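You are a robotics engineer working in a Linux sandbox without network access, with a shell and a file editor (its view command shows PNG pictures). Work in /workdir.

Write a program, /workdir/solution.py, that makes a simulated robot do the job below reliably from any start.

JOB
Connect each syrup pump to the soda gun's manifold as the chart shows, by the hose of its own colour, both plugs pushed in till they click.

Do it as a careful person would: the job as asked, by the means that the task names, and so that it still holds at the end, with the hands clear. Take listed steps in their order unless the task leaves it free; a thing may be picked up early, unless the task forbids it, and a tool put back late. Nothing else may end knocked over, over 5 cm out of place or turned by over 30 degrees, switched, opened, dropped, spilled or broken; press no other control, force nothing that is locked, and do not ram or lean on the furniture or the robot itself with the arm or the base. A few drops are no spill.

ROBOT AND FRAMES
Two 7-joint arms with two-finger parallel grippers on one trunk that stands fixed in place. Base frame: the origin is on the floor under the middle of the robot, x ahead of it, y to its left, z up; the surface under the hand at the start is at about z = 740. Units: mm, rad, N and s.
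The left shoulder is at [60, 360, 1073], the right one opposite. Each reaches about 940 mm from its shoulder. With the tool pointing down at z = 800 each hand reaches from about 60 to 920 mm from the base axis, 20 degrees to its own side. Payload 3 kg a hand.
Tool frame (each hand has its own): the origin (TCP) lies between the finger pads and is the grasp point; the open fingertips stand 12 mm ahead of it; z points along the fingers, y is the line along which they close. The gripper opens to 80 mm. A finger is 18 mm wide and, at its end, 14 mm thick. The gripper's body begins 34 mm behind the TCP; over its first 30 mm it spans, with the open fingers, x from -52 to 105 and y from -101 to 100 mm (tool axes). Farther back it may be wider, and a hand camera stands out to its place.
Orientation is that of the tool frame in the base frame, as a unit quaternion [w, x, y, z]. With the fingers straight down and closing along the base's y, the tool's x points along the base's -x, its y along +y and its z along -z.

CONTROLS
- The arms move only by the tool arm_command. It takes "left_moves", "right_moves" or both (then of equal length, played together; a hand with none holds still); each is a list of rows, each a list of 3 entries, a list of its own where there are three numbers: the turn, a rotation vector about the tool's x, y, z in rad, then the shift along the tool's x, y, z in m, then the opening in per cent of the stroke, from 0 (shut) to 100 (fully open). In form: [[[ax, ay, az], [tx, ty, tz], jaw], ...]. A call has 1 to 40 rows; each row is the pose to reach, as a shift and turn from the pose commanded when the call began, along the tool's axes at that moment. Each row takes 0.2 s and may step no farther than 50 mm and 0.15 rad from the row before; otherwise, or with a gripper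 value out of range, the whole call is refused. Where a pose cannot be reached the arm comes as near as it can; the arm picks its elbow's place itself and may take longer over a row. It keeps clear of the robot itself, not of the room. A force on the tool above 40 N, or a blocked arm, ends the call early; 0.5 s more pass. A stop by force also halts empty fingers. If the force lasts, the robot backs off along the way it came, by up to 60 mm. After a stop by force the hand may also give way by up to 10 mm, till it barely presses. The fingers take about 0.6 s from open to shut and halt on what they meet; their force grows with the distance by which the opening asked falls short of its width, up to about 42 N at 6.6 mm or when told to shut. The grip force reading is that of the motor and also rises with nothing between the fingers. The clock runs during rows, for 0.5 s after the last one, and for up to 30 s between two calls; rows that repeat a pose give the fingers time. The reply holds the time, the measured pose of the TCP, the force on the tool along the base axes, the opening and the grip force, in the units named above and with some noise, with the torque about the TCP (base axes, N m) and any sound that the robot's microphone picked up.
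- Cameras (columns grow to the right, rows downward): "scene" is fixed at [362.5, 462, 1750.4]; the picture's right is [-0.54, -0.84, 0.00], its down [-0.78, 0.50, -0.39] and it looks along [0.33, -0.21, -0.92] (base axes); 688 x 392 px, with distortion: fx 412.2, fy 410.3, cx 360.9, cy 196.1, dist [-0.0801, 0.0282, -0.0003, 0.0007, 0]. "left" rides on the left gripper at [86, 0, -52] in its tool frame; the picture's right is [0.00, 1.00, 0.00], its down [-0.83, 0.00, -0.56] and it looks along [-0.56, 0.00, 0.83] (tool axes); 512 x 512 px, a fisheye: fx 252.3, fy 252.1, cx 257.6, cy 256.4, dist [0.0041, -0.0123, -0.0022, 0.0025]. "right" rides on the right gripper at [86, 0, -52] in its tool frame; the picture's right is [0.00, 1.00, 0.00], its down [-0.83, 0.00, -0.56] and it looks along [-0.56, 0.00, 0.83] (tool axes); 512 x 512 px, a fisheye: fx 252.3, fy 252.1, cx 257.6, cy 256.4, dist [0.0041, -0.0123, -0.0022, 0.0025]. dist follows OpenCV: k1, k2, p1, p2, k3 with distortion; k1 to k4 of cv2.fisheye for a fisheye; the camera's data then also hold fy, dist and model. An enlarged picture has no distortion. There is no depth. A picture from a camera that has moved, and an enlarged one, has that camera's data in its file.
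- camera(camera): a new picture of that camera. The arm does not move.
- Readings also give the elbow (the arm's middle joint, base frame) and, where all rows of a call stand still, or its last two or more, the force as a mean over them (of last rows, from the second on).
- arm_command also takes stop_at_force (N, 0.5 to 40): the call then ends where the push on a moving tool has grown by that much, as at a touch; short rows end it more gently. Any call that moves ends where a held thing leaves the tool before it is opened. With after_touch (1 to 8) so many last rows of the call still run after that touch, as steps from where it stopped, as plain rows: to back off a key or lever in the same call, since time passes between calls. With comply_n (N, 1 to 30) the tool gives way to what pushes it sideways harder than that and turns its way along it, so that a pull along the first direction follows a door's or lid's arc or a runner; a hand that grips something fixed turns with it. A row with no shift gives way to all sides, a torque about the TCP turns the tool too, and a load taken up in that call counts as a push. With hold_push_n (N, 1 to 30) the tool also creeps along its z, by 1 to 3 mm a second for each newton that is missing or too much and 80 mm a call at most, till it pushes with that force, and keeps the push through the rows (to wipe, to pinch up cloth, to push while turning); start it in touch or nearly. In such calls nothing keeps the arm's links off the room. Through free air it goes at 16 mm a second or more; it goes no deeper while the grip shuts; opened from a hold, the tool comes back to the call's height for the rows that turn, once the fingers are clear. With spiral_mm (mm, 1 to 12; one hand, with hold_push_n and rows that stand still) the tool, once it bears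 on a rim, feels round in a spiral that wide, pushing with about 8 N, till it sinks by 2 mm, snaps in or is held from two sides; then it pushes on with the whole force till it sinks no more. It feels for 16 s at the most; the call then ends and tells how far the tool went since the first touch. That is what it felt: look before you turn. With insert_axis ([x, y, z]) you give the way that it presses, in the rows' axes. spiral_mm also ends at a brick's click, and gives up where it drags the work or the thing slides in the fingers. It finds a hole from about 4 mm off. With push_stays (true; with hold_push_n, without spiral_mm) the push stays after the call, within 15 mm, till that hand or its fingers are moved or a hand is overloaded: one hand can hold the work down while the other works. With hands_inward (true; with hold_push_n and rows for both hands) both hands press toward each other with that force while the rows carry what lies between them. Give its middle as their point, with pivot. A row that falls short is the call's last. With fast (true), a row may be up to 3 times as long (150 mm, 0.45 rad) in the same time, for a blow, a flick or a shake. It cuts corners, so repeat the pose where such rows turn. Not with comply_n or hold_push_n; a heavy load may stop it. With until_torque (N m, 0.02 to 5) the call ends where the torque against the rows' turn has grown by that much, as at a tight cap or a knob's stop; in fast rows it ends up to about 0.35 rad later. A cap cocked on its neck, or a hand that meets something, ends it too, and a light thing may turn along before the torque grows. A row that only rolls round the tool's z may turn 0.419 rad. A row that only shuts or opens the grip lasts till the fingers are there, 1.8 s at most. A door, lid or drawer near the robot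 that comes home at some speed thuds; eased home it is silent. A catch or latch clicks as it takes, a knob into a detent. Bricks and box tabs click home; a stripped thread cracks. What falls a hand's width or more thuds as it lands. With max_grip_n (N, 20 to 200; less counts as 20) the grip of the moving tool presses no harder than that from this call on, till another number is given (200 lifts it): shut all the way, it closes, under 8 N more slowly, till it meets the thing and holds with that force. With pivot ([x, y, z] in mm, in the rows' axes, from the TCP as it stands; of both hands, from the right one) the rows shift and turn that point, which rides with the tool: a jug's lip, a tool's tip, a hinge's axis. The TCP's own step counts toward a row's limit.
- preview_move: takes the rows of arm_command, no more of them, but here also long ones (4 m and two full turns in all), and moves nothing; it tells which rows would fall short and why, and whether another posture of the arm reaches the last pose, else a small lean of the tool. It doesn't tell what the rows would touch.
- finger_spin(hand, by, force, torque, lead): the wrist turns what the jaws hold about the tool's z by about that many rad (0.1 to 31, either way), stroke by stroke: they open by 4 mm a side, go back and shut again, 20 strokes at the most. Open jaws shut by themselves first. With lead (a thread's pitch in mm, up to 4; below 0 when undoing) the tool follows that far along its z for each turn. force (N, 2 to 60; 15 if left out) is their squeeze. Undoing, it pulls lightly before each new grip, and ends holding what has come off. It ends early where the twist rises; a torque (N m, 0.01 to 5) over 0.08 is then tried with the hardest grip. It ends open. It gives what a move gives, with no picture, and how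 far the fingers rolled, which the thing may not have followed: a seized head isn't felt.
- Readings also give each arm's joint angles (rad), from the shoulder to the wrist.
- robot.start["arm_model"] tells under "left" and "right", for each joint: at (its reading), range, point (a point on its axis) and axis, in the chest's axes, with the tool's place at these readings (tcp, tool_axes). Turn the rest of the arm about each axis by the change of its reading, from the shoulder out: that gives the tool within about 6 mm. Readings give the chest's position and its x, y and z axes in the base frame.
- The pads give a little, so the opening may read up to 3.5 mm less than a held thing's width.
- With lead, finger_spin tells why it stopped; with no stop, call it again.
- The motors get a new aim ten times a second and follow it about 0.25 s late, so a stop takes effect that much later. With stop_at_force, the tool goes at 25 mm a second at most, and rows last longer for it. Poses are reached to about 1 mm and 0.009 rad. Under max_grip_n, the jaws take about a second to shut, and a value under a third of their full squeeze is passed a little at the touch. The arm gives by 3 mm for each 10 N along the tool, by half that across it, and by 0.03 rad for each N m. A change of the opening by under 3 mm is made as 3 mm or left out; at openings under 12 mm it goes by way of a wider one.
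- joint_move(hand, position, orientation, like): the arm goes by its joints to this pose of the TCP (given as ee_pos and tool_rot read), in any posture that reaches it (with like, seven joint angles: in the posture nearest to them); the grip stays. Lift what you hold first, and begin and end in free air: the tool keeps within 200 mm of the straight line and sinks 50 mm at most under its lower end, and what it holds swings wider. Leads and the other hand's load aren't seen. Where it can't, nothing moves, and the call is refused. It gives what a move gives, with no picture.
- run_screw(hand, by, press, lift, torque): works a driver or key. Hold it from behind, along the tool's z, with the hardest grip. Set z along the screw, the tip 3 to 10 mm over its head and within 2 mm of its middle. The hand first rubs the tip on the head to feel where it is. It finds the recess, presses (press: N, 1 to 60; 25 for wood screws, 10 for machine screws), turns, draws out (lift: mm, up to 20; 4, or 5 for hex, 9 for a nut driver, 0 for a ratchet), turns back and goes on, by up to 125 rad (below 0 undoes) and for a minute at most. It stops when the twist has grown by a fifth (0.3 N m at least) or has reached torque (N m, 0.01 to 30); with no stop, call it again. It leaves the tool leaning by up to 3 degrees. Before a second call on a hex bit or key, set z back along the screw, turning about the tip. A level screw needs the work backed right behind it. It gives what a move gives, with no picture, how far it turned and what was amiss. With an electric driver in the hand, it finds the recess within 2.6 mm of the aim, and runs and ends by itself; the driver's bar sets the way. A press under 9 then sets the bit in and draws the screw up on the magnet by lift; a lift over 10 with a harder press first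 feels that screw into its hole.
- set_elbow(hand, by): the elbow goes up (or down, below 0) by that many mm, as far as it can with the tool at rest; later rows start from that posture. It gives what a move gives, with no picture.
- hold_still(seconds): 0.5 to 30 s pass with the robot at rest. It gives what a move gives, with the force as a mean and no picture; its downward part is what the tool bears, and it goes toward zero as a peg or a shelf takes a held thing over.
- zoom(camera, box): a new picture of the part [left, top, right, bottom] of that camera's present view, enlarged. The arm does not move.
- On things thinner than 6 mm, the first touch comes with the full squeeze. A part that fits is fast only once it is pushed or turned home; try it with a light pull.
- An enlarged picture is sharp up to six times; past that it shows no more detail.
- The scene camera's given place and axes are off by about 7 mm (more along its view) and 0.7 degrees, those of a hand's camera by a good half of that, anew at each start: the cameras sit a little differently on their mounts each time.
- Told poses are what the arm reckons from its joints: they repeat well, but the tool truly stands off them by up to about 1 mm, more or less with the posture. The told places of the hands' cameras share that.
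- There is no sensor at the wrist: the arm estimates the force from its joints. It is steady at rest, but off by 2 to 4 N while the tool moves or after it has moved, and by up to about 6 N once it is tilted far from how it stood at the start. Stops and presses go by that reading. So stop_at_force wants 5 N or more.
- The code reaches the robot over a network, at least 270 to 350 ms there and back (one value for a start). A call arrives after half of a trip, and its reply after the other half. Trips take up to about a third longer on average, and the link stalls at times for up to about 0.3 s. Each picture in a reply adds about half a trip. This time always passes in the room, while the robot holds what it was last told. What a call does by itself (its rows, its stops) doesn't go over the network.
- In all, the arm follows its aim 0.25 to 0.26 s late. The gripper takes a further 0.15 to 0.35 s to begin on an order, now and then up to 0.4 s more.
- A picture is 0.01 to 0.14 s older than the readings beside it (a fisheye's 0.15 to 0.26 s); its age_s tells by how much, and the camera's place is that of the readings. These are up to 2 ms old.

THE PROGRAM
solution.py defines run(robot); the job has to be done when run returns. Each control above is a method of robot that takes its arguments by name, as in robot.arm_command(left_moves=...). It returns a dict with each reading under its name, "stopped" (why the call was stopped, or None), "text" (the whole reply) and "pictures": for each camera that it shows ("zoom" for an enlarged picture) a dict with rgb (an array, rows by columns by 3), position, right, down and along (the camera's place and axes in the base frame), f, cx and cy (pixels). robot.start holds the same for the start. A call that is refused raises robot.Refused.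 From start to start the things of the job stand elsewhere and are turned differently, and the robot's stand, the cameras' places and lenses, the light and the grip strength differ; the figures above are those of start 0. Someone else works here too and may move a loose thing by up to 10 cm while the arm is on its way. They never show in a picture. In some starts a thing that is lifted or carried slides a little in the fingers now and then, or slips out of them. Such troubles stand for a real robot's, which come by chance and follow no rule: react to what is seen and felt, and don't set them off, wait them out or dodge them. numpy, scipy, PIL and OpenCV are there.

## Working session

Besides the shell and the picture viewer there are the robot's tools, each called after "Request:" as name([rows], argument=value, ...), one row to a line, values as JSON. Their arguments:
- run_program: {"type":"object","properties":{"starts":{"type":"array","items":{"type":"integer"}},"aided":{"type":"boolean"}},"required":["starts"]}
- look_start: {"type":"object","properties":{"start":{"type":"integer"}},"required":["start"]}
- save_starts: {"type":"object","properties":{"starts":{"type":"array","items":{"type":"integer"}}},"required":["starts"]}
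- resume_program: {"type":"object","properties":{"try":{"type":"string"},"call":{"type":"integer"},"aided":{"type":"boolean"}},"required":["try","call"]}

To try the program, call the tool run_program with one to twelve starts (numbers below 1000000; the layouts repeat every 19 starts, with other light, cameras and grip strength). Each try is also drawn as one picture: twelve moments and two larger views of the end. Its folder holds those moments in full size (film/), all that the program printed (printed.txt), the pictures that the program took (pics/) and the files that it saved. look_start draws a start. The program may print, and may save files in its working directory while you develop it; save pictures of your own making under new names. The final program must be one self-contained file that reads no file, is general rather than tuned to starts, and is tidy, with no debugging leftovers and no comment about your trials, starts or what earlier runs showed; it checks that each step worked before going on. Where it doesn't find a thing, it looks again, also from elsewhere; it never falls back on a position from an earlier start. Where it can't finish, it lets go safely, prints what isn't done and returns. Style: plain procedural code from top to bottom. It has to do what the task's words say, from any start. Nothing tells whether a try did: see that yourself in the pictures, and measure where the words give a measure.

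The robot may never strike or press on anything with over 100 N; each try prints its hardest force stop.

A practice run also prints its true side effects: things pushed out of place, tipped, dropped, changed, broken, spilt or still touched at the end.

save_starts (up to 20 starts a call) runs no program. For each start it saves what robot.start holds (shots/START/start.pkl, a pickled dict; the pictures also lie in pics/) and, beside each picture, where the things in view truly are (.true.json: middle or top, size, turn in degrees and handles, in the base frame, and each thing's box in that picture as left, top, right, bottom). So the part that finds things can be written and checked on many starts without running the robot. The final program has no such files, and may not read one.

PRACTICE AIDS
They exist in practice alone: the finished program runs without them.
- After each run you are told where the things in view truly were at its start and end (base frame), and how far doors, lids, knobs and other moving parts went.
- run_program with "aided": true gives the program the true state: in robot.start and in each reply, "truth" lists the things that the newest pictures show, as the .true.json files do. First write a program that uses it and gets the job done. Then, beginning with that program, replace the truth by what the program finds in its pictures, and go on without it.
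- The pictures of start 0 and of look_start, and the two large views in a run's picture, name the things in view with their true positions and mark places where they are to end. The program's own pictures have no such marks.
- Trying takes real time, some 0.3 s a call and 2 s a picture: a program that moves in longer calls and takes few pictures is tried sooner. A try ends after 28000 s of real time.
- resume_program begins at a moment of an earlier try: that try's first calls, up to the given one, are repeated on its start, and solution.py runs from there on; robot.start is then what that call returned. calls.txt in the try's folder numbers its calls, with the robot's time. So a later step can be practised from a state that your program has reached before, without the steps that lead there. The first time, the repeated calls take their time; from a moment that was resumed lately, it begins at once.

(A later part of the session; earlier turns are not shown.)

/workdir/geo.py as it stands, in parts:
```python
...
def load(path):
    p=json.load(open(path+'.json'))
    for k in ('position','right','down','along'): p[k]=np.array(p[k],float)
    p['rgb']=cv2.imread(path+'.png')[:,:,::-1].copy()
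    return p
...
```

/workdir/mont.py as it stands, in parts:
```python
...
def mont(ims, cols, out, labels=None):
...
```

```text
truly, at the end (base frame, mm): red hose middle [419.0, 236.0, 744.0]; red hose plug middle [473.0, 483.0, 748.0], turned -12.0 degrees; red hose plug middle [366.0, -11.0, 748.0], turned 170.0 degrees; yellow hose middle [347.0, 334.0, 744.0]; yellow hose plug middle [351.0, 587.0, 748.0], turned -1.0 degrees; yellow hose plug middle [344.0, 81.0, 748.0], turned 179.0 degrees; green hose middle [545.0, 247.0, 744.0]; green hose plug middle [583.0, 496.0, 748.0], turned -1.0 degrees; green hose plug middle [491.0, 0.0, 748.0], turned 171.0 degrees; blue hose middle [407.0, 341.0, 746.0]; blue hose plug middle [405.0, 593.0, 748.0], turned -2.0 degrees; blue hose plug middle [445.0, 93.0, 749.0], turned -162.0 degrees; white hose middle [526.0, 355.0, 746.0]; white hose plug middle [490.0, 604.0, 749.0], turned 2.0 degrees; white hose plug middle [616.0, 122.0, 749.0], turned -149.0 degrees; soda gun middle [762.0, 269.0, 757.0], turned -90.0 degrees
[-150.   50.    0.]
left -> [502. 480. 980.] got [500.8, 480.7, 980.8] F [2.5, -0.4, 0.9] open 79.9 0.1 stop None t 2.9 [0.108, 0.04, -0.346, 2.224, -0.075, 1.222, -0.201] [152.9, 378.1, 1386.0]
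right -> [502. 160. 980.] got [501.5, 160.4, 980.8] F [2.5, 0.7, -0.6] open 79.9 0.0 stop None t 2.9 [0.724, 0.661, 0.103, 1.316, 0.19, 1.41, 0.763] [248.1, -182.0, 1272.1]
left -> [ 512.  450. 1060.] got [512.6, 449.6, 1059.5] F [0.2, -0.2, 2.5] open 79.9 0.0 stop None t 6.8 [0.098, -0.433, -0.321, 2.683, -0.091, 0.447, -0.15] [1.0, 391.9, 1393.1]
right -> [ 512.  160. 1060.] got [511.5, 160.0, 1060.1] F [-2.8, -1.5, -2.8] open 79.9 0.0 stop None t 6.8 [0.986, 0.312, -0.077, 1.766, -0.435, 0.838, 1.176] [162.0, -217.1, 1347.9]
left -> [502. 460. 860.] got [502.3, 459.6, 860.0] F [-0.9, 0.1, 2.7] open 79.9 0.1 stop None t 10.7 [0.461, 0.178, -0.504, 2.606, 1.295, 0.099, -1.299] [191.0, 338.9, 1371.0]
right -> [502. 170. 860.] got [501.4, 169.8, 860.2] F [-1.4, -0.9, -2.8] open 79.9 0.1 stop None t 10.7 [0.969, 0.621, -0.072, 1.806, -0.456, 0.543, 1.283] [207.1, -156.8, 1282.1]
left -> [572. 460. 835.] got [572.3, 459.9, 835.7] F [-1.4, -0.3, 1.7] open 79.9 0.0 stop None t 13.6 [0.456, 0.405, -0.508, 2.377, 1.311, 0.195, -1.251] [249.1, 312.1, 1334.8]
right -> [572. 170. 835.] got [571.0, 171.0, 835.0] F [0.0, -1.3, -3.4] open 79.9 0.0 stop None t 13.6 [0.878, 0.787, -0.056, 1.59, -0.41, 0.567, 1.166] [244.0, -145.9, 1238.0]
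left -> [522. 430. 860.] got [521.6, 430.8, 860.6] F [0.4, -0.1, 1.0] open 79.9 0.1 stop None t 17.2 [1.037, 0.354, -1.084, 2.527, 0.656, 0.449, -0.08] [197.0, 272.0, 1356.0]
right -> [522. 140. 860.] got [521.4, 140.4, 859.5] F [0.0, 0.6, -0.6] open 79.9 0.0 stop None t 17.2 [0.6, 0.644, 0.253, 1.752, -0.274, 0.693, 0.476] [258.0, -200.0, 1277.9]
left -> [522. 490. 860.] got [521.7, 489.9, 860.4] F [1.1, -1.8, 1.8] open 79.9 0.0 stop None t 21.0 [0.6, 0.274, -0.824, 2.48, 0.578, 0.476, -1.241] [209.0, 331.1, 1362.0]
right -> [522. 200. 860.] got [521.9, 200.8, 859.9] F [1.3, 0.0, -2.0] open 79.9 0.0 stop None t 21.0 [0.878, 0.791, 0.026, 1.445, -0.134, 0.897, 1.508] [239.2, -140.9, 1236.9]
left -> [572. 460. 910.] got [571.4, 461.0, 910.4] F [-0.3, -0.2, 1.5] open 79.9 0.0 stop None t 23.8 [0.801, 0.433, -1.018, 2.166, 0.405, 0.962, -0.469] [230.1, 285.1, 1341.9]
right -> [572. 170. 910.] got [571.1, 170.9, 910.4] F [1.4, -0.3, -2.2] open 79.9 0.1 stop None t 23.8 [0.639, 0.867, 0.211, 1.162, -0.04, 1.244, 0.801] [285.1, -170.8, 1216.0]

start 10: the program ran to its end; ended at 24 s after 22 calls; force stops 0; side effects: none; picture: runs/007_start10/film.png
truly, at the start (base frame, mm): red hose middle [629.0, 154.0, 744.0]; red hose plug middle [592.0, 404.0, 748.0], turned 8.0 degrees; red hose plug middle [681.0, -94.0, 748.0], turned -167.0 degrees; yellow hose middle [460.0, 233.0, 744.0]; yellow hose plug middle [454.0, 486.0, 748.0], turned 1.0 degrees; yellow hose plug middle [466.0, -20.0, 748.0], turned -179.0 degrees; green hose middle [652.0, 255.0, 745.0]; green hose plug middle [659.0, 508.0, 748.0], turned 0.0 degrees; green hose plug middle [638.0, 2.0, 749.0], turned 177.0 degrees; blue hose middle [495.0, 147.0, 744.0]; blue hose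 plug middle [514.0, 399.0, 748.0], turned -4.0 degrees; blue hose plug middle [476.0, -106.0, 748.0], turned 176.0 degrees; white hose middle [550.0, 200.0, 744.0]; white hose plug middle [554.0, 453.0, 748.0], turned -1.0 degrees; white hose plug middle [547.0, -53.0, 748.0], turned 179.0 degrees; cobbler shaker middle [755.0, -175.0, 790.0], turned 90.0 degrees
truly, at the end (base frame, mm): red hose middle [629.0, 154.0, 744.0]; red hose plug middle [592.0, 404.0, 748.0], turned 8.0 degrees; red hose plug middle [681.0, -94.0, 748.0], turned -167.0 degrees; yellow hose middle [460.0, 233.0, 744.0]; yellow hose plug middle [454.0, 486.0, 748.0], turned 1.0 degrees; yellow hose plug middle [466.0, -20.0, 748.0], turned -179.0 degrees; green hose middle [652.0, 255.0, 745.0]; green hose plug middle [659.0, 508.0, 748.0], turned 0.0 degrees; green hose plug middle [638.0, 2.0, 749.0], turned 177.0 degrees; blue hose middle [495.0, 147.0, 744.0]; blue hose plug middle [514.0, 399.0, 748.0], turned -4.0 degrees; blue hose plug middle [476.0, -106.0, 748.0], turned 176.0 degrees; white hose middle [550.0, 200.0, 744.0]; white hose plug middle [554.0, 453.0, 748.0], turned -1.0 degrees; white hose plug middle [547.0, -53.0, 748.0], turned 179.0 degrees; soda gun middle [862.0, 169.0, 757.0], turned -90.0 degrees
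[-50. -50.   0.]
left -> [602. 380. 980.] got [602.3, 379.9, 980.1] F [-0.4, 0.1, 0.5] open 79.9 0.0 stop None t 2.4 [0.033, 0.284, -0.072, 1.887, 0.01, 1.321, -0.044] [227.9, 360.0, 1353.0]
right -> [602.  60. 980.] got [601.8, 59.4, 980.8] F [-0.7, 1.1, 0.4] open 79.9 0.0 stop None t 2.4 [0.492, 0.717, 0.164, 1.222, 0.093, 1.489, 0.614] [291.1, -221.1, 1257.8]
left -> [ 612.  350. 1060.] got [611.4, 350.1, 1060.3] F [0.4, -2.3, 0.9] open 79.9 0.1 stop None t 5.7 [0.061, -0.138, -0.044, 2.414, -0.033, 0.428, 0.04] [98.2, 360.9, 1397.0]
right -> [ 612.   60. 1060.] got [612.4, 59.7, 1060.6] F [0.4, -0.5, -3.1] open 79.9 0.1 stop None t 5.7 [0.682, 0.298, 0.01, 1.803, -0.415, 0.74, 0.958] [193.2, -251.0, 1350.9]
left -> [602. 360. 860.] got [602.2, 360.3, 860.9] F [-0.3, -2.4, 1.1] open 79.9 0.0 stop None t 9.4 [0.024, 0.295, -0.021, 2.471, 0.024, 0.024, -0.019] [231.1, 357.0, 1352.0]
right -> [602.  70. 860.] got [602.2, 69.8, 861.0] F [0.1, -0.4, -0.1] open 79.9 0.0 stop None t 9.4 [0.703, 0.613, -0.024, 1.838, -0.478, 0.461, 1.094] [251.1, -199.9, 1283.9]
left -> [672. 360. 835.] got [671.9, 360.3, 835.3] F [-1.1, -2.8, 1.1] open 79.9 0.1 stop None t 12.4 [0.019, 0.49, -0.016, 2.217, 0.026, 0.086, -0.017] [281.1, 357.1, 1313.1]
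right -> [672.  70. 835.] got [671.7, 70.2, 835.2] F [0.3, 0.4, -1.0] open 79.9 0.1 stop None t 12.4 [0.627, 0.803, 0.0, 1.574, -0.424, 0.513, 0.974] [290.8, -193.1, 1233.0]
left -> [622. 330. 860.] got [622.2, 330.4, 860.4] F [0.9, -0.3, -0.2] open 79.9 0.0 stop None t 15.7 [0.311, 0.361, -0.243, 2.229, 0.072, 0.49, 0.546] [244.1, 321.7, 1340.1]
right -> [622.  40. 860.] got [621.7, 40.8, 861.1] F [-0.4, 0.9, -1.2] open 79.9 0.1 stop None t 15.7 [0.346, 0.674, 0.309, 1.71, -0.298, 0.712, 0.281] [294.8, -248.9, 1271.0]
left -> [622. 390. 860.] got [622.1, 390.6, 860.3] F [0.0, -3.0, 0.8] open 79.9 0.0 stop None t 19.3 [-0.075, 0.351, 0.017, 2.229, 0.094, 0.494, -0.67] [246.0, 373.0, 1341.0]
right -> [622. 100. 860.] got [622.1, 100.3, 860.3] F [-0.7, 0.4, 0.2] open 79.9 0.1 stop None t 19.3 [0.644, 0.782, 0.072, 1.464, -0.168, 0.873, 1.325] [281.0, -185.9, 1239.1]
left -> [672. 360. 910.] got [672.1, 360.2, 910.7] F [0.8, -0.6, 0.2] open 79.9 0.1 stop None t 22.9 [0.084, 0.471, -0.094, 1.812, 0.049, 1.037, -0.033] [277.0, 349.0, 1316.9]
right -> [672.  70. 910.] got [671.9, 69.9, 909.5] F [-0.2, 0.6, -0.4] open 79.9 0.1 stop None t 22.9 [0.457, 0.951, 0.232, 1.012, -0.094, 1.339, 0.635] [324.0, -208.9, 1191.0]

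start 13: the program ran to its end; ended at 23 s after 22 calls; force stops 0; side effects: none; picture: runs/007_start13/film.png
truly, at the start (base frame, mm): red hose middle [641.0, 223.0, 744.0]; red hose plug middle [644.0, 476.0, 748.0], turned 4.0 degrees; red hose plug middle [634.0, -29.0, 748.0], turned -177.0 degrees; yellow hose middle [495.0, 149.0, 744.0]; yellow hose plug middle [497.0, 402.0, 748.0], turned 0.0 degrees; yellow hose plug middle [494.0, -104.0, 748.0], turned 180.0 degrees; green hose middle [713.0, 207.0, 744.0]; green hose plug middle [682.0, 458.0, 748.0], turned 7.0 degrees; green hose plug middle [745.0, -44.0, 748.0], turned -173.0 degrees; blue hose middle [522.0, 236.0, 744.0]; blue hose plug middle [508.0, 489.0, 748.0], turned 3.0 degrees; blue hose plug middle [535.0, -16.0, 748.0], turned -177.0 degrees; white hose middle [638.0, 183.0, 746.0]; white hose plug middle [577.0, 428.0, 748.0], turned 15.0 degrees; white hose plug middle [704.0, -61.0, 748.0], turned -162.0 degrees; steel cube middle [560.0, -185.0, 752.0], turned -84.0 degrees
truly, at the end (base frame, mm): red hose middle [641.0, 223.0, 744.0]; red hose plug middle [644.0, 476.0, 748.0], turned 4.0 degrees; red hose plug middle [634.0, -29.0, 748.0], turned -177.0 degrees; yellow hose middle [495.0, 149.0, 744.0]; yellow hose plug middle [497.0, 402.0, 748.0], turned 0.0 degrees; yellow hose plug middle [494.0, -104.0, 748.0], turned 180.0 degrees; green hose middle [713.0, 207.0, 744.0]; green hose plug middle [682.0, 458.0, 748.0], turned 7.0 degrees; green hose plug middle [745.0, -44.0, 748.0], turned -173.0 degrees; blue hose middle [522.0, 236.0, 744.0]; blue hose plug middle [508.0, 489.0, 748.0], turned 3.0 degrees; blue hose plug middle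 [535.0, -16.0, 748.0], turned -177.0 degrees; white hose middle [638.0, 183.0, 746.0]; white hose plug middle [577.0, 428.0, 748.0], turned 15.0 degrees; white hose plug middle [704.0, -61.0, 748.0], turned -162.0 degrees; soda gun middle [912.0, 169.0, 757.0], turned -90.0 degrees
[  0. -50.   0.]
left -> [652. 380. 980.] got [652.5, 379.4, 979.5] F [-0.5, -1.7, 0.9] open 79.9 0.0 stop None t 2.2 [-0.052, 0.429, 0.028, 1.669, -0.021, 1.389, -0.016] [265.9, 368.7, 1326.0]
right -> [652.  60. 980.] got [651.9, 60.2, 979.6] F [0.2, 0.3, -1.7] open 79.9 0.0 stop None t 2.2 [0.497, 0.977, 0.148, 0.764, 0.073, 1.693, 0.597] [325.1, -202.9, 1181.9]
left -> [ 662.  350. 1060.] got [661.7, 349.6, 1059.9] F [-1.6, -0.3, 1.9] open 79.9 0.0 stop None t 5.5 [-0.031, 0.005, 0.051, 2.246, -0.03, 0.452, 0.045] [143.8, 359.0, 1387.9]
right -> [ 662.   60. 1060.] got [663.1, 59.4, 1060.3] F [0.3, 0.0, -1.2] open 79.9 0.0 stop None t 5.5 [0.674, 0.419, -0.03, 1.634, -0.358, 0.77, 0.873] [220.9, -234.9, 1328.0]
left -> [652. 360. 860.] got [652.8, 359.5, 860.2] F [0.0, -1.5, 2.0] open 79.9 0.1 stop None t 9.2 [-0.037, 0.393, 0.03, 2.297, -0.049, 0.099, 0.038] [257.1, 364.9, 1333.0]
right -> [652.  70. 860.] got [652.5, 70.1, 860.5] F [-0.9, -0.8, -0.6] open 79.9 0.0 stop None t 9.2 [0.681, 0.714, -0.044, 1.667, -0.38, 0.508, 0.965] [271.1, -193.0, 1258.1]
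left -> [722. 360. 835.] got [722.5, 360.0, 835.7] F [-1.6, -0.8, 1.1] open 79.9 0.1 stop None t 11.7 [-0.031, 0.588, 0.028, 2.025, -0.047, 0.18, 0.035] [304.1, 365.2, 1290.0]
right -> [722.  70. 835.] got [722.2, 69.2, 835.5] F [0.0, 0.0, -1.0] open 79.9 0.0 stop None t 11.7 [0.606, 0.927, -0.016, 1.353, -0.328, 0.595, 0.85] [308.9, -189.0, 1196.9]
left -> [672. 330. 860.] got [671.6, 330.2, 859.8] F [-0.1, -1.0, -0.1] open 79.9 0.1 stop None t 14.6 [0.204, 0.466, -0.15, 2.042, 0.037, 0.567, 0.567] [273.1, 328.0, 1319.0]
right -> [672.  40. 860.] got [671.9, 39.6, 860.1] F [0.9, 1.2, -1.1] open 79.9 0.1 stop None t 14.6 [0.375, 0.785, 0.253, 1.501, -0.255, 0.799, 0.199] [313.0, -237.8, 1240.1]
left -> [672. 390. 860.] got [672.2, 389.7, 860.5] F [0.8, -0.9, -0.5] open 79.9 0.1 stop None t 18.6 [-0.157, 0.463, 0.105, 2.042, -0.005, 0.567, -0.588] [272.7, 384.9, 1319.0]
right -> [672. 100. 860.] got [671.9, 99.8, 860.6] F [1.1, -1.0, -1.0] open 79.9 0.0 stop None t 18.6 [0.644, 0.922, 0.024, 1.208, -0.117, 0.984, 1.244] [299.8, -177.1, 1198.0]
left -> [722. 360. 910.] got [721.9, 360.0, 910.7] F [-0.7, 0.2, 0.2] open 79.9 0.0 stop None t 21.9 [0.007, 0.614, -0.007, 1.571, 0.003, 1.131, -0.002] [310.1, 359.0, 1283.9]
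right -> [722.  70. 910.] got [711.9, 74.2, 901.6] F [0.1, -0.4, -0.1] open 79.9 0.0 stop None t 21.9 [0.529, 1.253, 0.148, 0.475, -0.073, 1.524, 0.682] [335.0, -185.2, 1094.0]

start 15: the program ran to its end; ended at 22 s after 22 calls; force stops 0; side effects: none; picture: runs/007_start15/film.png
truly, at the start (base frame, mm): red hose middle [634.0, 133.0, 747.0]; red hose plug middle [703.0, 375.0, 749.0], turned 170.0 degrees; red hose plug middle [531.0, -97.0, 749.0], turned -26.0 degrees; yellow hose middle [436.0, 145.0, 744.0]; yellow hose plug middle [446.0, 398.0, 748.0], turned -2.0 degrees; yellow hose plug middle [426.0, -108.0, 748.0], turned 178.0 degrees; green hose middle [603.0, 175.0, 745.0]; green hose plug middle [598.0, 428.0, 750.0], turned 179.0 degrees; green hose plug middle [624.0, -77.0, 750.0], turned 7.0 degrees; blue hose middle [498.0, 212.0, 744.0]; blue hose plug middle [509.0, 465.0, 748.0], turned -3.0 degrees; blue hose plug middle [487.0, -41.0, 748.0], turned 178.0 degrees; white hose middle [545.0, 232.0, 744.0]; white hose plug middle [555.0, 485.0, 748.0], turned -2.0 degrees; white hose plug middle [535.0, -21.0, 748.0], turned 178.0 degrees; steel cube middle [452.0, -185.0, 752.0], turned -94.0 degrees
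truly, at the end (base frame, mm): red hose middle [634.0, 133.0, 747.0]; red hose plug middle [703.0, 375.0, 749.0], turned 170.0 degrees; red hose plug middle [531.0, -97.0, 749.0], turned -26.0 degrees; yellow hose middle [436.0, 145.0, 744.0]; yellow hose plug middle [446.0, 398.0, 748.0], turned -2.0 degrees; yellow hose plug middle [426.0, -108.0, 748.0], turned 178.0 degrees; green hose middle [603.0, 175.0, 745.0]; green hose plug middle [598.0, 428.0, 750.0], turned 179.0 degrees; green hose plug middle [624.0, -77.0, 750.0], turned 7.0 degrees; blue hose middle [498.0, 212.0, 744.0]; blue hose plug middle [509.0, 465.0, 748.0], turned -3.0 degrees; blue hose plug middle [487.0, -41.0, 748.0], turned 178.0 degrees; white hose middle [545.0, 232.0, 744.0]; white hose plug middle [555.0, 485.0, 748.0], turned -2.0 degrees; white hose plug middle [535.0, -21.0, 748.0], turned 178.0 degrees; soda gun middle [862.0, 169.0, 757.0], turned -90.0 degrees
[-50. -50.   0.]
left -> [602. 380. 980.] got [603.3, 379.6, 979.0] F [1.4, -0.3, 0.0] open 80.1 0.0 stop None t 1.8 [-0.073, 0.284, 0.045, 1.887, -0.024, 1.319, -0.016] [228.0, 369.1, 1353.0]
right -> [602.  60. 980.] got [602.1, 60.1, 979.5] F [0.1, 1.2, -0.8] open 80.1 0.1 stop None t 1.8 [0.531, 0.724, 0.11, 1.204, 0.126, 1.506, 0.593] [289.2, -214.9, 1254.9]
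left -> [ 612.  350. 1060.] got [612.0, 349.6, 1059.7] F [0.5, -0.1, -1.5] open 80.1 0.0 stop None t 5.0 [-0.052, -0.134, 0.072, 2.412, 0.005, 0.429, 0.021] [98.9, 356.1, 1396.9]
right -> [ 612.   60. 1060.] got [612.2, 60.0, 1060.3] F [1.2, 2.0, 1.2] open 80.1 0.1 stop None t 5.0 [0.737, 0.298, -0.049, 1.808, -0.389, 0.731, 0.948] [189.9, -248.0, 1350.9]
left -> [602. 360. 860.] got [602.0, 359.2, 860.6] F [-0.6, -1.1, 0.9] open 80.1 0.0 stop None t 8.4 [-0.038, 0.295, 0.024, 2.47, -0.086, 0.028, 0.072] [231.2, 365.0, 1351.1]
right -> [602.  70. 860.] got [601.5, 70.1, 860.7] F [0.8, 1.8, 1.0] open 80.1 0.0 stop None t 8.4 [0.74, 0.613, -0.063, 1.843, -0.429, 0.445, 1.056] [246.8, -196.0, 1284.1]
left -> [672. 360. 835.] got [671.2, 359.7, 834.6] F [0.6, -0.1, -0.7] open 80.1 0.0 stop None t 11.3 [-0.033, 0.49, 0.023, 2.217, -0.082, 0.087, 0.066] [282.0, 365.1, 1313.2]
right -> [672.  70. 835.] got [672.0, 70.9, 835.1] F [-0.7, 0.5, 1.6] open 80.1 0.1 stop None t 11.3 [0.654, 0.805, -0.033, 1.576, -0.375, 0.504, 0.939] [288.0, -189.1, 1232.8]
left -> [622. 330. 860.] got [621.6, 329.7, 859.9] F [-0.1, 0.1, -1.0] open 80.1 0.0 stop None t 14.4 [0.218, 0.354, -0.154, 2.231, 0.009, 0.49, 0.592] [243.9, 332.0, 1340.9]
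right -> [622.  40. 860.] got [621.5, 40.3, 860.6] F [-0.4, 0.4, 0.7] open 80.1 0.1 stop None t 14.4 [0.377, 0.668, 0.272, 1.714, -0.262, 0.707, 0.255] [292.0, -244.1, 1272.0]
left -> [622. 390. 860.] got [621.7, 389.4, 860.0] F [0.3, -1.0, -0.4] open 80.1 0.0 stop None t 17.9 [-0.154, 0.351, 0.094, 2.231, 0.028, 0.489, -0.618] [244.9, 381.0, 1340.9]
right -> [622. 100. 860.] got [621.1, 100.5, 860.3] F [0.1, 1.6, 2.0] open 80.1 0.1 stop None t 17.9 [0.677, 0.778, 0.031, 1.468, -0.138, 0.867, 1.309] [276.9, -182.1, 1240.2]
left -> [672. 360. 910.] got [671.6, 359.2, 910.2] F [-0.1, 0.1, -0.8] open 80.1 0.1 stop None t 20.8 [0.012, 0.468, -0.01, 1.815, 0.003, 1.033, 0.0] [276.0, 357.9, 1318.0]
right -> [672.  70. 910.] got [671.8, 70.6, 910.3] F [-0.6, 0.7, -0.3] open 80.1 0.1 stop None t 20.8 [0.478, 0.948, 0.197, 1.012, -0.065, 1.337, 0.625] [322.0, -205.9, 1192.2]

start 18: the program ran to its end; ended at 23 s after 22 calls; force stops 0; side effects: none; picture: runs/007_start18/film.png
truly, at the start (base frame, mm): red hose middle [595.0, 229.0, 744.0]; red hose plug middle [592.0, 482.0, 748.0], turned 2.0 degrees; red hose plug middle [591.0, -24.0, 748.0], turned 178.0 degrees; yellow hose middle [458.0, 135.0, 744.0]; yellow hose plug middle [456.0, 389.0, 748.0], turned 1.0 degrees; yellow hose plug middle [460.0, -117.0, 748.0], turned -180.0 degrees; green hose middle [650.0, 256.0, 744.0]; green hose plug middle [607.0, 505.0, 748.0], turned 8.0 degrees; green hose plug middle [674.0, 5.0, 748.0], turned 179.0 degrees; blue hose middle [517.0, 141.0, 744.0]; blue hose plug middle [516.0, 393.0, 748.0], turned 0.0 degrees; blue hose plug middle [517.0, -113.0, 748.0], turned -180.0 degrees; white hose middle [624.0, 151.0, 747.0]; white hose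 plug middle [697.0, 390.0, 749.0], turned -27.0 degrees; white hose plug middle [608.0, -100.0, 748.0], turned -180.0 degrees; steel cube middle [452.0, -185.0, 752.0], turned -94.0 degrees
truly, at the end (base frame, mm): red hose middle [595.0, 229.0, 744.0]; red hose plug middle [592.0, 482.0, 748.0], turned 2.0 degrees; red hose plug middle [591.0, -24.0, 748.0], turned 178.0 degrees; yellow hose middle [458.0, 135.0, 744.0]; yellow hose plug middle [456.0, 389.0, 748.0], turned 1.0 degrees; yellow hose plug middle [460.0, -117.0, 748.0], turned -180.0 degrees; green hose middle [650.0, 256.0, 744.0]; green hose plug middle [607.0, 505.0, 748.0], turned 8.0 degrees; green hose plug middle [674.0, 5.0, 748.0], turned 179.0 degrees; blue hose middle [517.0, 141.0, 744.0]; blue hose plug middle [516.0, 393.0, 748.0], turned 0.0 degrees; blue hose plug middle [517.0, -113.0, 748.0], turned -180.0 degrees; white hose middle [624.0, 151.0, 747.0]; white hose plug middle [697.0, 390.0, 749.0], turned -27.0 degrees; white hose plug middle [608.0, -100.0, 748.0], turned -180.0 degrees; soda gun middle [862.0, 169.0, 757.0], turned -90.0 degrees
[-50. -50.   0.]
left -> [602. 380. 980.] got [601.1, 380.2, 981.1] F [1.2, -1.6, -0.5] open 79.9 0.0 stop None t 2.9 [-0.063, 0.279, 0.033, 1.89, -0.021, 1.323, -0.021] [226.0, 368.1, 1353.9]
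right -> [602.  60. 980.] got [601.9, 59.5, 981.3] F [-0.5, -0.9, 0.3] open 79.9 0.0 stop None t 2.9 [0.51, 0.717, 0.138, 1.215, 0.112, 1.497, 0.6] [289.0, -219.1, 1256.9]
left -> [ 612.  350. 1060.] got [612.9, 350.5, 1058.8] F [1.4, -1.2, -0.2] open 79.9 0.0 stop None t 6.8 [-0.04, -0.129, 0.058, 2.409, 0.003, 0.431, 0.021] [101.0, 357.1, 1396.9]
right -> [ 612.   60. 1060.] got [612.7, 59.4, 1059.3] F [0.8, 0.9, 1.3] open 79.9 0.1 stop None t 6.8 [0.71, 0.3, -0.021, 1.805, -0.407, 0.737, 0.96] [191.8, -249.2, 1350.1]
left -> [602. 360. 860.] got [602.5, 360.5, 860.5] F [2.9, -1.5, -1.1] open 79.9 0.1 stop None t 10.2 [-0.033, 0.297, 0.019, 2.468, -0.073, 0.028, 0.059] [230.9, 364.0, 1351.2]
right -> [602.  70. 860.] got [602.0, 69.8, 860.5] F [-0.8, -0.5, 1.2] open 79.9 0.0 stop None t 10.2 [0.726, 0.613, -0.049, 1.84, -0.457, 0.452, 1.08] [249.1, -198.0, 1284.2]
left -> [672. 360. 835.] got [672.2, 360.8, 834.3] F [2.7, -0.3, -1.1] open 79.9 0.2 stop None t 13.1 [-0.03, 0.492, 0.019, 2.213, -0.07, 0.087, 0.056] [281.9, 364.8, 1312.0]
right -> [672.  70. 835.] got [671.6, 71.0, 835.4] F [1.1, -0.7, 0.5] open 79.9 0.1 stop None t 13.1 [0.642, 0.805, -0.017, 1.573, -0.4, 0.513, 0.958] [289.2, -189.9, 1232.9]
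left -> [622. 330. 860.] got [621.4, 330.3, 859.3] F [1.9, -0.2, 0.1] open 79.9 0.1 stop None t 16.0 [0.23, 0.354, -0.166, 2.234, 0.014, 0.482, 0.592] [243.9, 330.9, 1341.2]
right -> [622.  40. 860.] got [621.7, 40.3, 859.8] F [-0.3, 0.0, -0.2] open 79.9 0.0 stop None t 16.0 [0.363, 0.672, 0.288, 1.716, -0.284, 0.703, 0.267] [293.0, -246.1, 1271.0]
left -> [622. 390. 860.] got [622.0, 390.0, 859.8] F [2.0, -2.0, -0.1] open 79.9 0.0 stop None t 19.6 [-0.152, 0.351, 0.091, 2.232, 0.042, 0.483, -0.63] [244.9, 381.1, 1341.0]
right -> [622. 100. 860.] got [621.8, 101.0, 860.5] F [0.3, -1.3, 0.7] open 79.9 0.0 stop None t 19.6 [0.663, 0.782, 0.051, 1.461, -0.154, 0.874, 1.319] [279.2, -184.2, 1238.9]
left -> [672. 360. 910.] got [672.1, 361.0, 908.9] F [-0.2, 1.2, -0.5] open 79.9 0.1 stop None t 22.3 [0.016, 0.473, -0.019, 1.812, 0.007, 1.033, -0.003] [277.2, 358.0, 1317.1]
right -> [672.  70. 910.] got [671.8, 71.0, 910.5] F [-1.7, -0.5, 1.3] open 79.9 0.0 stop None t 22.3 [0.466, 0.948, 0.218, 1.016, -0.077, 1.333, 0.627] [323.0, -207.9, 1191.9]
```

```bash
cd /workdir; ls; ls runs; cat base.py; cat geo.py; cat kin.py; cat mont.py
```

```text
base.py
geo.py
kin.py
mont.py
pics
runs
shots
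solution.py
start0
t1.py
v
002_start0
003_start7
004_start3
005_start3
006_start1
007_start0
007_start10
007_start13
007_start15
007_start18
007_start2
007_start4
007_start6
007_start8
007_start9
import numpy as np, cv2, pickle
from scipy.spatial.transform import Rotation as Rot, Slerp
CMD={}
LAST={}
def quat_R(q): return Rot.from_quat([q[1],q[2],q[3],q[0]]).as_matrix()
def R_quat(R):
    q=Rot.from_matrix(R).as_quat(); return [q[3],q[0],q[1],q[2]]
DOWN=np.diag([-1.,1,-1])
def ori(yaw=0,pitch=0):
    # pitch>0: fingers lean away from the camera side
    return Rot.from_euler('z',yaw,degrees=True).as_matrix()@Rot.from_euler('y',-pitch,degrees=True).as_matrix()@DOWN
def init(robot):
    for h in ('left','right'):
        CMD[h]=[np.array(robot.start[h+'_ee_pos'],float),quat_R(robot.start[h+'_tool_rot']),robot.start[h+'_opening']/0.8]
def rows_to(h,p,R,jaw,step=40,n=None):
    p0,R0,j0=CMD[h]
    rv=Rot.from_matrix(R0.T@R).as_rotvec(); d=R0.T@(p-p0)
    if n is None: n=max(1,int(np.ceil(max(np.linalg.norm(d)/step,np.linalg.norm(rv)/0.13))))
    return [[list(rv*k/n),list(d*k/n/1000),float(min(100,jaw))] for k in range(1,n+1)]
def move(robot,h,p,R=None,jaw=None,step=40,hold=0,**kw):
    p=np.array(p,float); R=CMD[h][1] if R is None else R; jaw=CMD[h][2] if jaw is None else jaw
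    rows=rows_to(h,p,R,jaw,step); rows+=[rows[-1]]*hold
    r=robot.arm_command(**{h+'_moves':rows},**kw)
    CMD[h]=[p,R,jaw]
    if r['stopped']:
        CMD[h]=[np.array(r[h+'_ee_pos']),quat_R(r[h+'_tool_rot']),jaw]
    print(h,'->',np.round(p,1),'got',r[h+'_ee_pos'],r[h+'_tool_rot'],'F',r[h+'_contact_force'],'open',r[h+'_opening'],'stop',r['stopped'],'t',r['time'],list(r['pictures']), r[h+'_joint angles'])
    return r
def grip(phi,a=20): return ori(phi+180,-a)
def move2(robot,tl,tr,step=40,hold=0,**kw):
    T={'left':tl,'right':tr}
    n=max(len(rows_to(h,np.array(T[h][0],float),T[h][1],T[h][2],step)) for h in T)
    A={}
    for h in T:
        rows=rows_to(h,np.array(T[h][0],float),T[h][1],T[h][2],n=n); A[h+'_moves']=rows+[rows[-1]]*hold
    r=robot.arm_command(**A,**kw)
    for h in T:
        CMD[h]=[np.array(T[h][0],float),T[h][1],T[h][2]]
        if r['stopped']: CMD[h][:2]=[np.array(r[h+'_ee_pos']),quat_R(r[h+'_tool_rot'])]
        print(h,'->',np.round(T[h][0],1),'got',r[h+'_ee_pos'],'F',r[h+'_contact_force'],'open',r[h+'_opening'],r[h+'_finger_force'],'stop',r['stopped'],'t',r['time'], r[h+'_joint angles'],r[h+'_elbow'])
    return r
def dirv(phi): return np.array([np.cos(np.radians(phi)),np.sin(np.radians(phi)),0])
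def extra(r):
    skip=('time','left_','right_','chest','right joints','left joints')
    return [l for l in r['text'].split('\n') if not l.startswith(skip)]
def tr(r,name):
    return [(t['centre'],t.get('yaw'),t.get('tilt')) for t in r.get('truth',[]) if t['name']==name+' hose plug'] if isinstance(r.get('truth'),list) else r.get('truth')
import numpy as np, cv2, json
def load(path):
    p=json.load(open(path+'.json'))
    for k in ('position','right','down','along'): p[k]=np.array(p[k],float)
    p['rgb']=cv2.imread(path+'.png')[:,:,::-1].copy()
    return p
def axes(p): return np.array([p['right'],p['down'],p['along']],float)
def project(p,P):
    P=np.asarray(P,float); c=(P-p['position'])@axes(p).T
    fx=p['f']; fy=p.get('fy',fx); m=p.get('model')
    if m=='fisheye':
        r=np.hypot(c[...,0],c[...,1]); th=np.arctan2(r,c[...,2]); k=p['dist']; t2=th*th
        s=th*(1+t2*(k[0]+t2*(k[1]+t2*(k[2]+t2*k[3]))))/np.maximum(r,1e-9)
        x=c[...,0]*s; y=c[...,1]*s
    else:
        x=c[...,0]/c[...,2]; y=c[...,1]/c[...,2]
        if m=='radial':
            k1,k2,p1,p2,k3=p['dist']; r2=x*x+y*y; g=1+r2*(k1+r2*(k2+r2*k3))
            x,y=x*g+2*p1*x*y+p2*(r2+2*x*x), y*g+p1*(r2+2*y*y)+2*p2*x*y
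    return np.stack([p['cx']+fx*x,p['cy']+fy*y],-1)
def rays(p,uv):
    uv=np.asarray(uv,float); fx=p['f']; fy=p.get('fy',fx)
    x=(uv[...,0]-p['cx'])/fx; y=(uv[...,1]-p['cy'])/fy
    if p.get('model')=='fisheye':
        rd=np.hypot(x,y); th=rd.copy(); k=p['dist']
        for _ in range(8):
            t2=th*th; th=rd/(1+t2*(k[0]+t2*(k[1]+t2*(k[2]+t2*k[3]))))
        s=np.sin(th)/np.maximum(rd,1e-9); c=np.stack([x*s,y*s,np.cos(th)],-1)
    else:
        c=np.stack([x,y,np.ones_like(x)],-1); c/=np.linalg.norm(c,axis=-1,keepdims=True)
    return c@axes(p)
def tri(obs):
    A=np.zeros((3,3)); b=np.zeros(3)
    for p,uv in obs:
        d=rays(p,uv); M=np.eye(3)-np.outer(d,d); A+=M; b+=M@p['position']
    X=np.linalg.solve(A,b)
    return X,[np.round(project(p,X)-uv,1) for p,uv in obs]
def ortho(p,o,a,b,nu,nv,res):
    u,v=np.meshgrid(np.arange(nu)*res,np.arange(nv)*res)
    P=np.array(o,float)+u[...,None]*np.array(a,float)+v[...,None]*np.array(b,float)
    m=project(p,P).astype(np.float32)
    return cv2.remap(p['rgb'],m[...,0],m[...,1],cv2.INTER_LINEAR)
import numpy as np
from scipy.spatial.transform import Rotation as Rot
def fk(m,chest,q):
    R=np.eye(3); t=np.array(chest,float); pts=[]; ax=[]
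    for p,a,d in zip(m['point'],m['axis'],np.array(q)-m['at']):
        p=np.array(p); a=np.array(a)/np.linalg.norm(a)
        pts.append(R@p+t); ax.append(R@a)
        Q=Rot.from_rotvec(a*d).as_matrix()
        t=t+R@(p-Q@p); R=R@Q
    return R@np.array(m['tcp'])+t, R@np.array(m['tool_axes']).T, np.array(pts), np.array(ax)
def ik(m,chest,q,p,R,w=300,it=10):
    q=np.array(q,float)
    for _ in range(it):
        P,Q,pts,ax=fk(m,chest,q)
        e=np.r_[p-P,w*Rot.from_matrix(R@Q.T).as_rotvec()]
        J=np.c_[np.cross(ax,P-pts),w*ax].T
        q+=J.T@np.linalg.solve(J@J.T+25*np.eye(6),e)
    return q
import sys, cv2, numpy as np
def mont(ims, cols, out, labels=None):
    h=max(i.shape[0] for i in ims); w=max(i.shape[1] for i in ims)
    rows=(len(ims)+cols-1)//cols
    M=np.zeros((rows*h,cols*w,3),np.uint8)
    for k,i in enumerate(ims):
        if i.ndim==2: i=np.dstack([i]*3)
        M[k//cols*h:k//cols*h+i.shape[0],k%cols*w:k%cols*w+i.shape[1]]=i
        if labels: cv2.putText(M,str(labels[k]),(k%cols*w+3,k//cols*h+16),0,0.55,(0,255,255),1)
    cv2.imwrite(out,M)
if __name__=='__main__':
    out=sys.argv[1]; cols=int(sys.argv[2]); fs=sys.argv[3:]
    mont([cv2.imread(f) for f in fs],cols,out,[f[-24:] for f in fs])
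```

```bash
cd /workdir; cat t1.py; tail -60 solution.py; ls runs/007_start0; ls runs/007_start0/pics
```

```text
from geo import *
import pickle
def find_corner(pics):
    xs=np.arange(150,900,2.); ys=np.arange(-100,900,2.)
    P=np.stack(list(np.meshgrid(xs,ys,indexing='ij'))+[np.full((len(xs),len(ys)),740.)],-1)
    p=pics['left']; m=project(p,P).astype(np.float32)
    im=cv2.remap(p['rgb'],m[...,0],m[...,1],cv2.INTER_LINEAR).astype(np.float32)
    ok=(np.hypot(m[...,0]-p['cx'],m[...,1]-p['cy'])<255)
    w=np.log((im[...,0]+8)/(im[...,2]+8))
    th,_=cv2.threshold(np.clip(w[ok]*200,0,255).astype(np.uint8)[None],0,1,cv2.THRESH_OTSU)
    s=np.where(ok,np.where(w*200>th,1.,-0.5),0)
    c=np.cumsum(np.cumsum(s[::-1],0)[::-1],1)
    i,j=np.unravel_index(np.argmax(c),c.shape)
    return xs[i],ys[j],th
if __name__=='__main__':
  for i in range(19):
    print(i,find_corner(pickle.load(open(f'shots/{i}/start.pkl','rb'))['pictures']))
def project(p,P):
    P=np.asarray(P,float); c=(P-p['position'])@axes(p).T
    fx=p['f']; fy=p.get('fy',fx); m=p.get('model')
    if m=='fisheye':
        r=np.hypot(c[...,0],c[...,1]); th=np.arctan2(r,c[...,2]); k=p['dist']; t2=th*th
        s=th*(1+t2*(k[0]+t2*(k[1]+t2*(k[2]+t2*k[3]))))/np.maximum(r,1e-9)
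        x=c[...,0]*s; y=c[...,1]*s
    else:
        x=c[...,0]/c[...,2]; y=c[...,1]/c[...,2]
        if m=='radial':
            k1,k2,p1,p2,k3=p['dist']; r2=x*x+y*y; g=1+r2*(k1+r2*(k2+r2*k3))
            x,y=x*g+2*p1*x*y+p2*(r2+2*x*x), y*g+p1*(r2+2*y*y)+2*p2*x*y
    return np.stack([p['cx']+fx*x,p['cy']+fy*y],-1)
def rays(p,uv):
    uv=np.asarray(uv,float); fx=p['f']; fy=p.get('fy',fx)
    x=(uv[...,0]-p['cx'])/fx; y=(uv[...,1]-p['cy'])/fy
    if p.get('model')=='fisheye':
        rd=np.hypot(x,y); th=rd.copy(); k=p['dist']
        for _ in range(8):
            t2=th*th; th=rd/(1+t2*(k[0]+t2*(k[1]+t2*(k[2]+t2*k[3]))))
        s=np.sin(th)/np.maximum(rd,1e-9); c=np.stack([x*s,y*s,np.cos(th)],-1)
    else:
        c=np.stack([x,y,np.ones_like(x)],-1); c/=np.linalg.norm(c,axis=-1,keepdims=True)
    return c@axes(p)
def tri(obs):
    A=np.zeros((3,3)); b=np.zeros(3)
    for p,uv in obs:
        d=rays(p,uv); M=np.eye(3)-np.outer(d,d); A+=M; b+=M@p['position']
    X=np.linalg.solve(A,b)
    return X,[np.round(project(p,X)-uv,1) for p,uv in obs]
def ortho(p,o,a,b,nu,nv,res):
    u,v=np.meshgrid(np.arange(nu)*res,np.arange(nv)*res)
    P=np.array(o,float)+u[...,None]*np.array(a,float)+v[...,None]*np.array(b,float)
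    m=project(p,P).astype(np.float32)
    return cv2.remap(p['rgb'],m[...,0],m[...,1],cv2.INTER_LINEAR)
REF={'steel cap':(625,-125),'strainer top':(710,-125),'cobbler shaker':(805,-125)}
def offs(truth):
    for t in truth:
        n=t['name']
        if n=='steel cube': ref=(502,-135) if t['yaw']<-90 else (560,-135)
        elif n in REF: ref=REF[n]
        else: continue
        return np.array([t['centre'][0]-ref[0],t['centre'][1]-ref[1],0.])
def run(robot):
    init(robot)
    o=offs(robot.start['truth']); print(o)
    out=[('start',robot.start,o)]
    def both(tag,d,z,yaw,pitch,dy=0,jaw=100,yl=410,yr=120):
        move2(robot,(o+[782-d,yl+dy,z],ori(yaw,pitch),jaw),(o+[782-d,yr+dy,z],ori(yaw,pitch),jaw))
        for h in ('left','right'):
            r=robot.camera(camera=h); out.append((tag,h,r))
    both('survey',130,980,0,-20,yl=430,yr=110)
    both('chart',120,1060,0,25,yl=400,yr=110)
    r=robot.zoom(camera='left',box=[130,150,350,370]); out.append(('chartz','left',r))
    both('c1',130,860,0,20)
    both('c2',60,835,0,20)
    both('c3',110,860,30,5,dy=-30)
    both('c4',110,860,-30,5,dy=30)
    both('c5',60,910,0,-10)
    pickle.dump(out,open('out.pkl','wb'))
calls.txt
film
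film.png
out.pkl
pics
printed.txt
solution.py
000_left.json
000_left.png
000_right.json
000_right.png
000_scene.json
000_scene.png
002_left.json
002_left.png
003_right.json
003_right.png
006_left.json
006_left.png
007_right.json
007_right.png
008_zoom.json
008_zoom.png
010_left.json
010_left.png
011_right.json
011_right.png
014_left.json
014_left.png
015_right.json
015_right.png
017_left.json
017_left.png
018_right.json
018_right.png
021_left.json
021_left.png
022_right.json
022_right.png
024_left.json
024_left.png
025_right.json
025_right.png
```

View /workdir/start0/pics/000_scene.png

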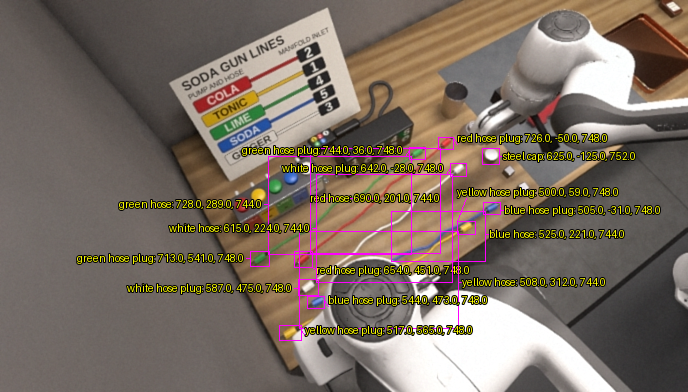

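```bash
cd /workdir; cat > t2.py <<'E'
import pickle,sys,cv2,numpy as np
from mont import mont
for s in sys.argv[1:]:
    out=pickle.load(open(f'runs/007_start{s}/out.pkl','rb'))
    ims=[];lab=[]
    for tag,h,r in out[1:]:
        k=list(r['pictures'])[0]
        ims.append(r['pictures'][k]['rgb'][:,:,::-1].copy()); lab.append(tag+' '+h)
    print([i.shape for i in ims])
    mont(ims[:4]+ims[5:9],4,f'v/d{s}a.png',lab[:4]+lab[5:9])
    mont(ims[9:],4,f'v/d{s}b.png',lab[9:])
E
python3 t2.py 4
```

```text
[(512, 512, 3), (512, 512, 3), (512, 512, 3), (512, 512, 3), (512, 512, 3), (512, 512, 3), (512, 512, 3), (512, 512, 3), (512, 512, 3), (512, 512, 3), (512, 512, 3), (512, 512, 3), (512, 512, 3), (512, 512, 3), (512, 512, 3)]
```

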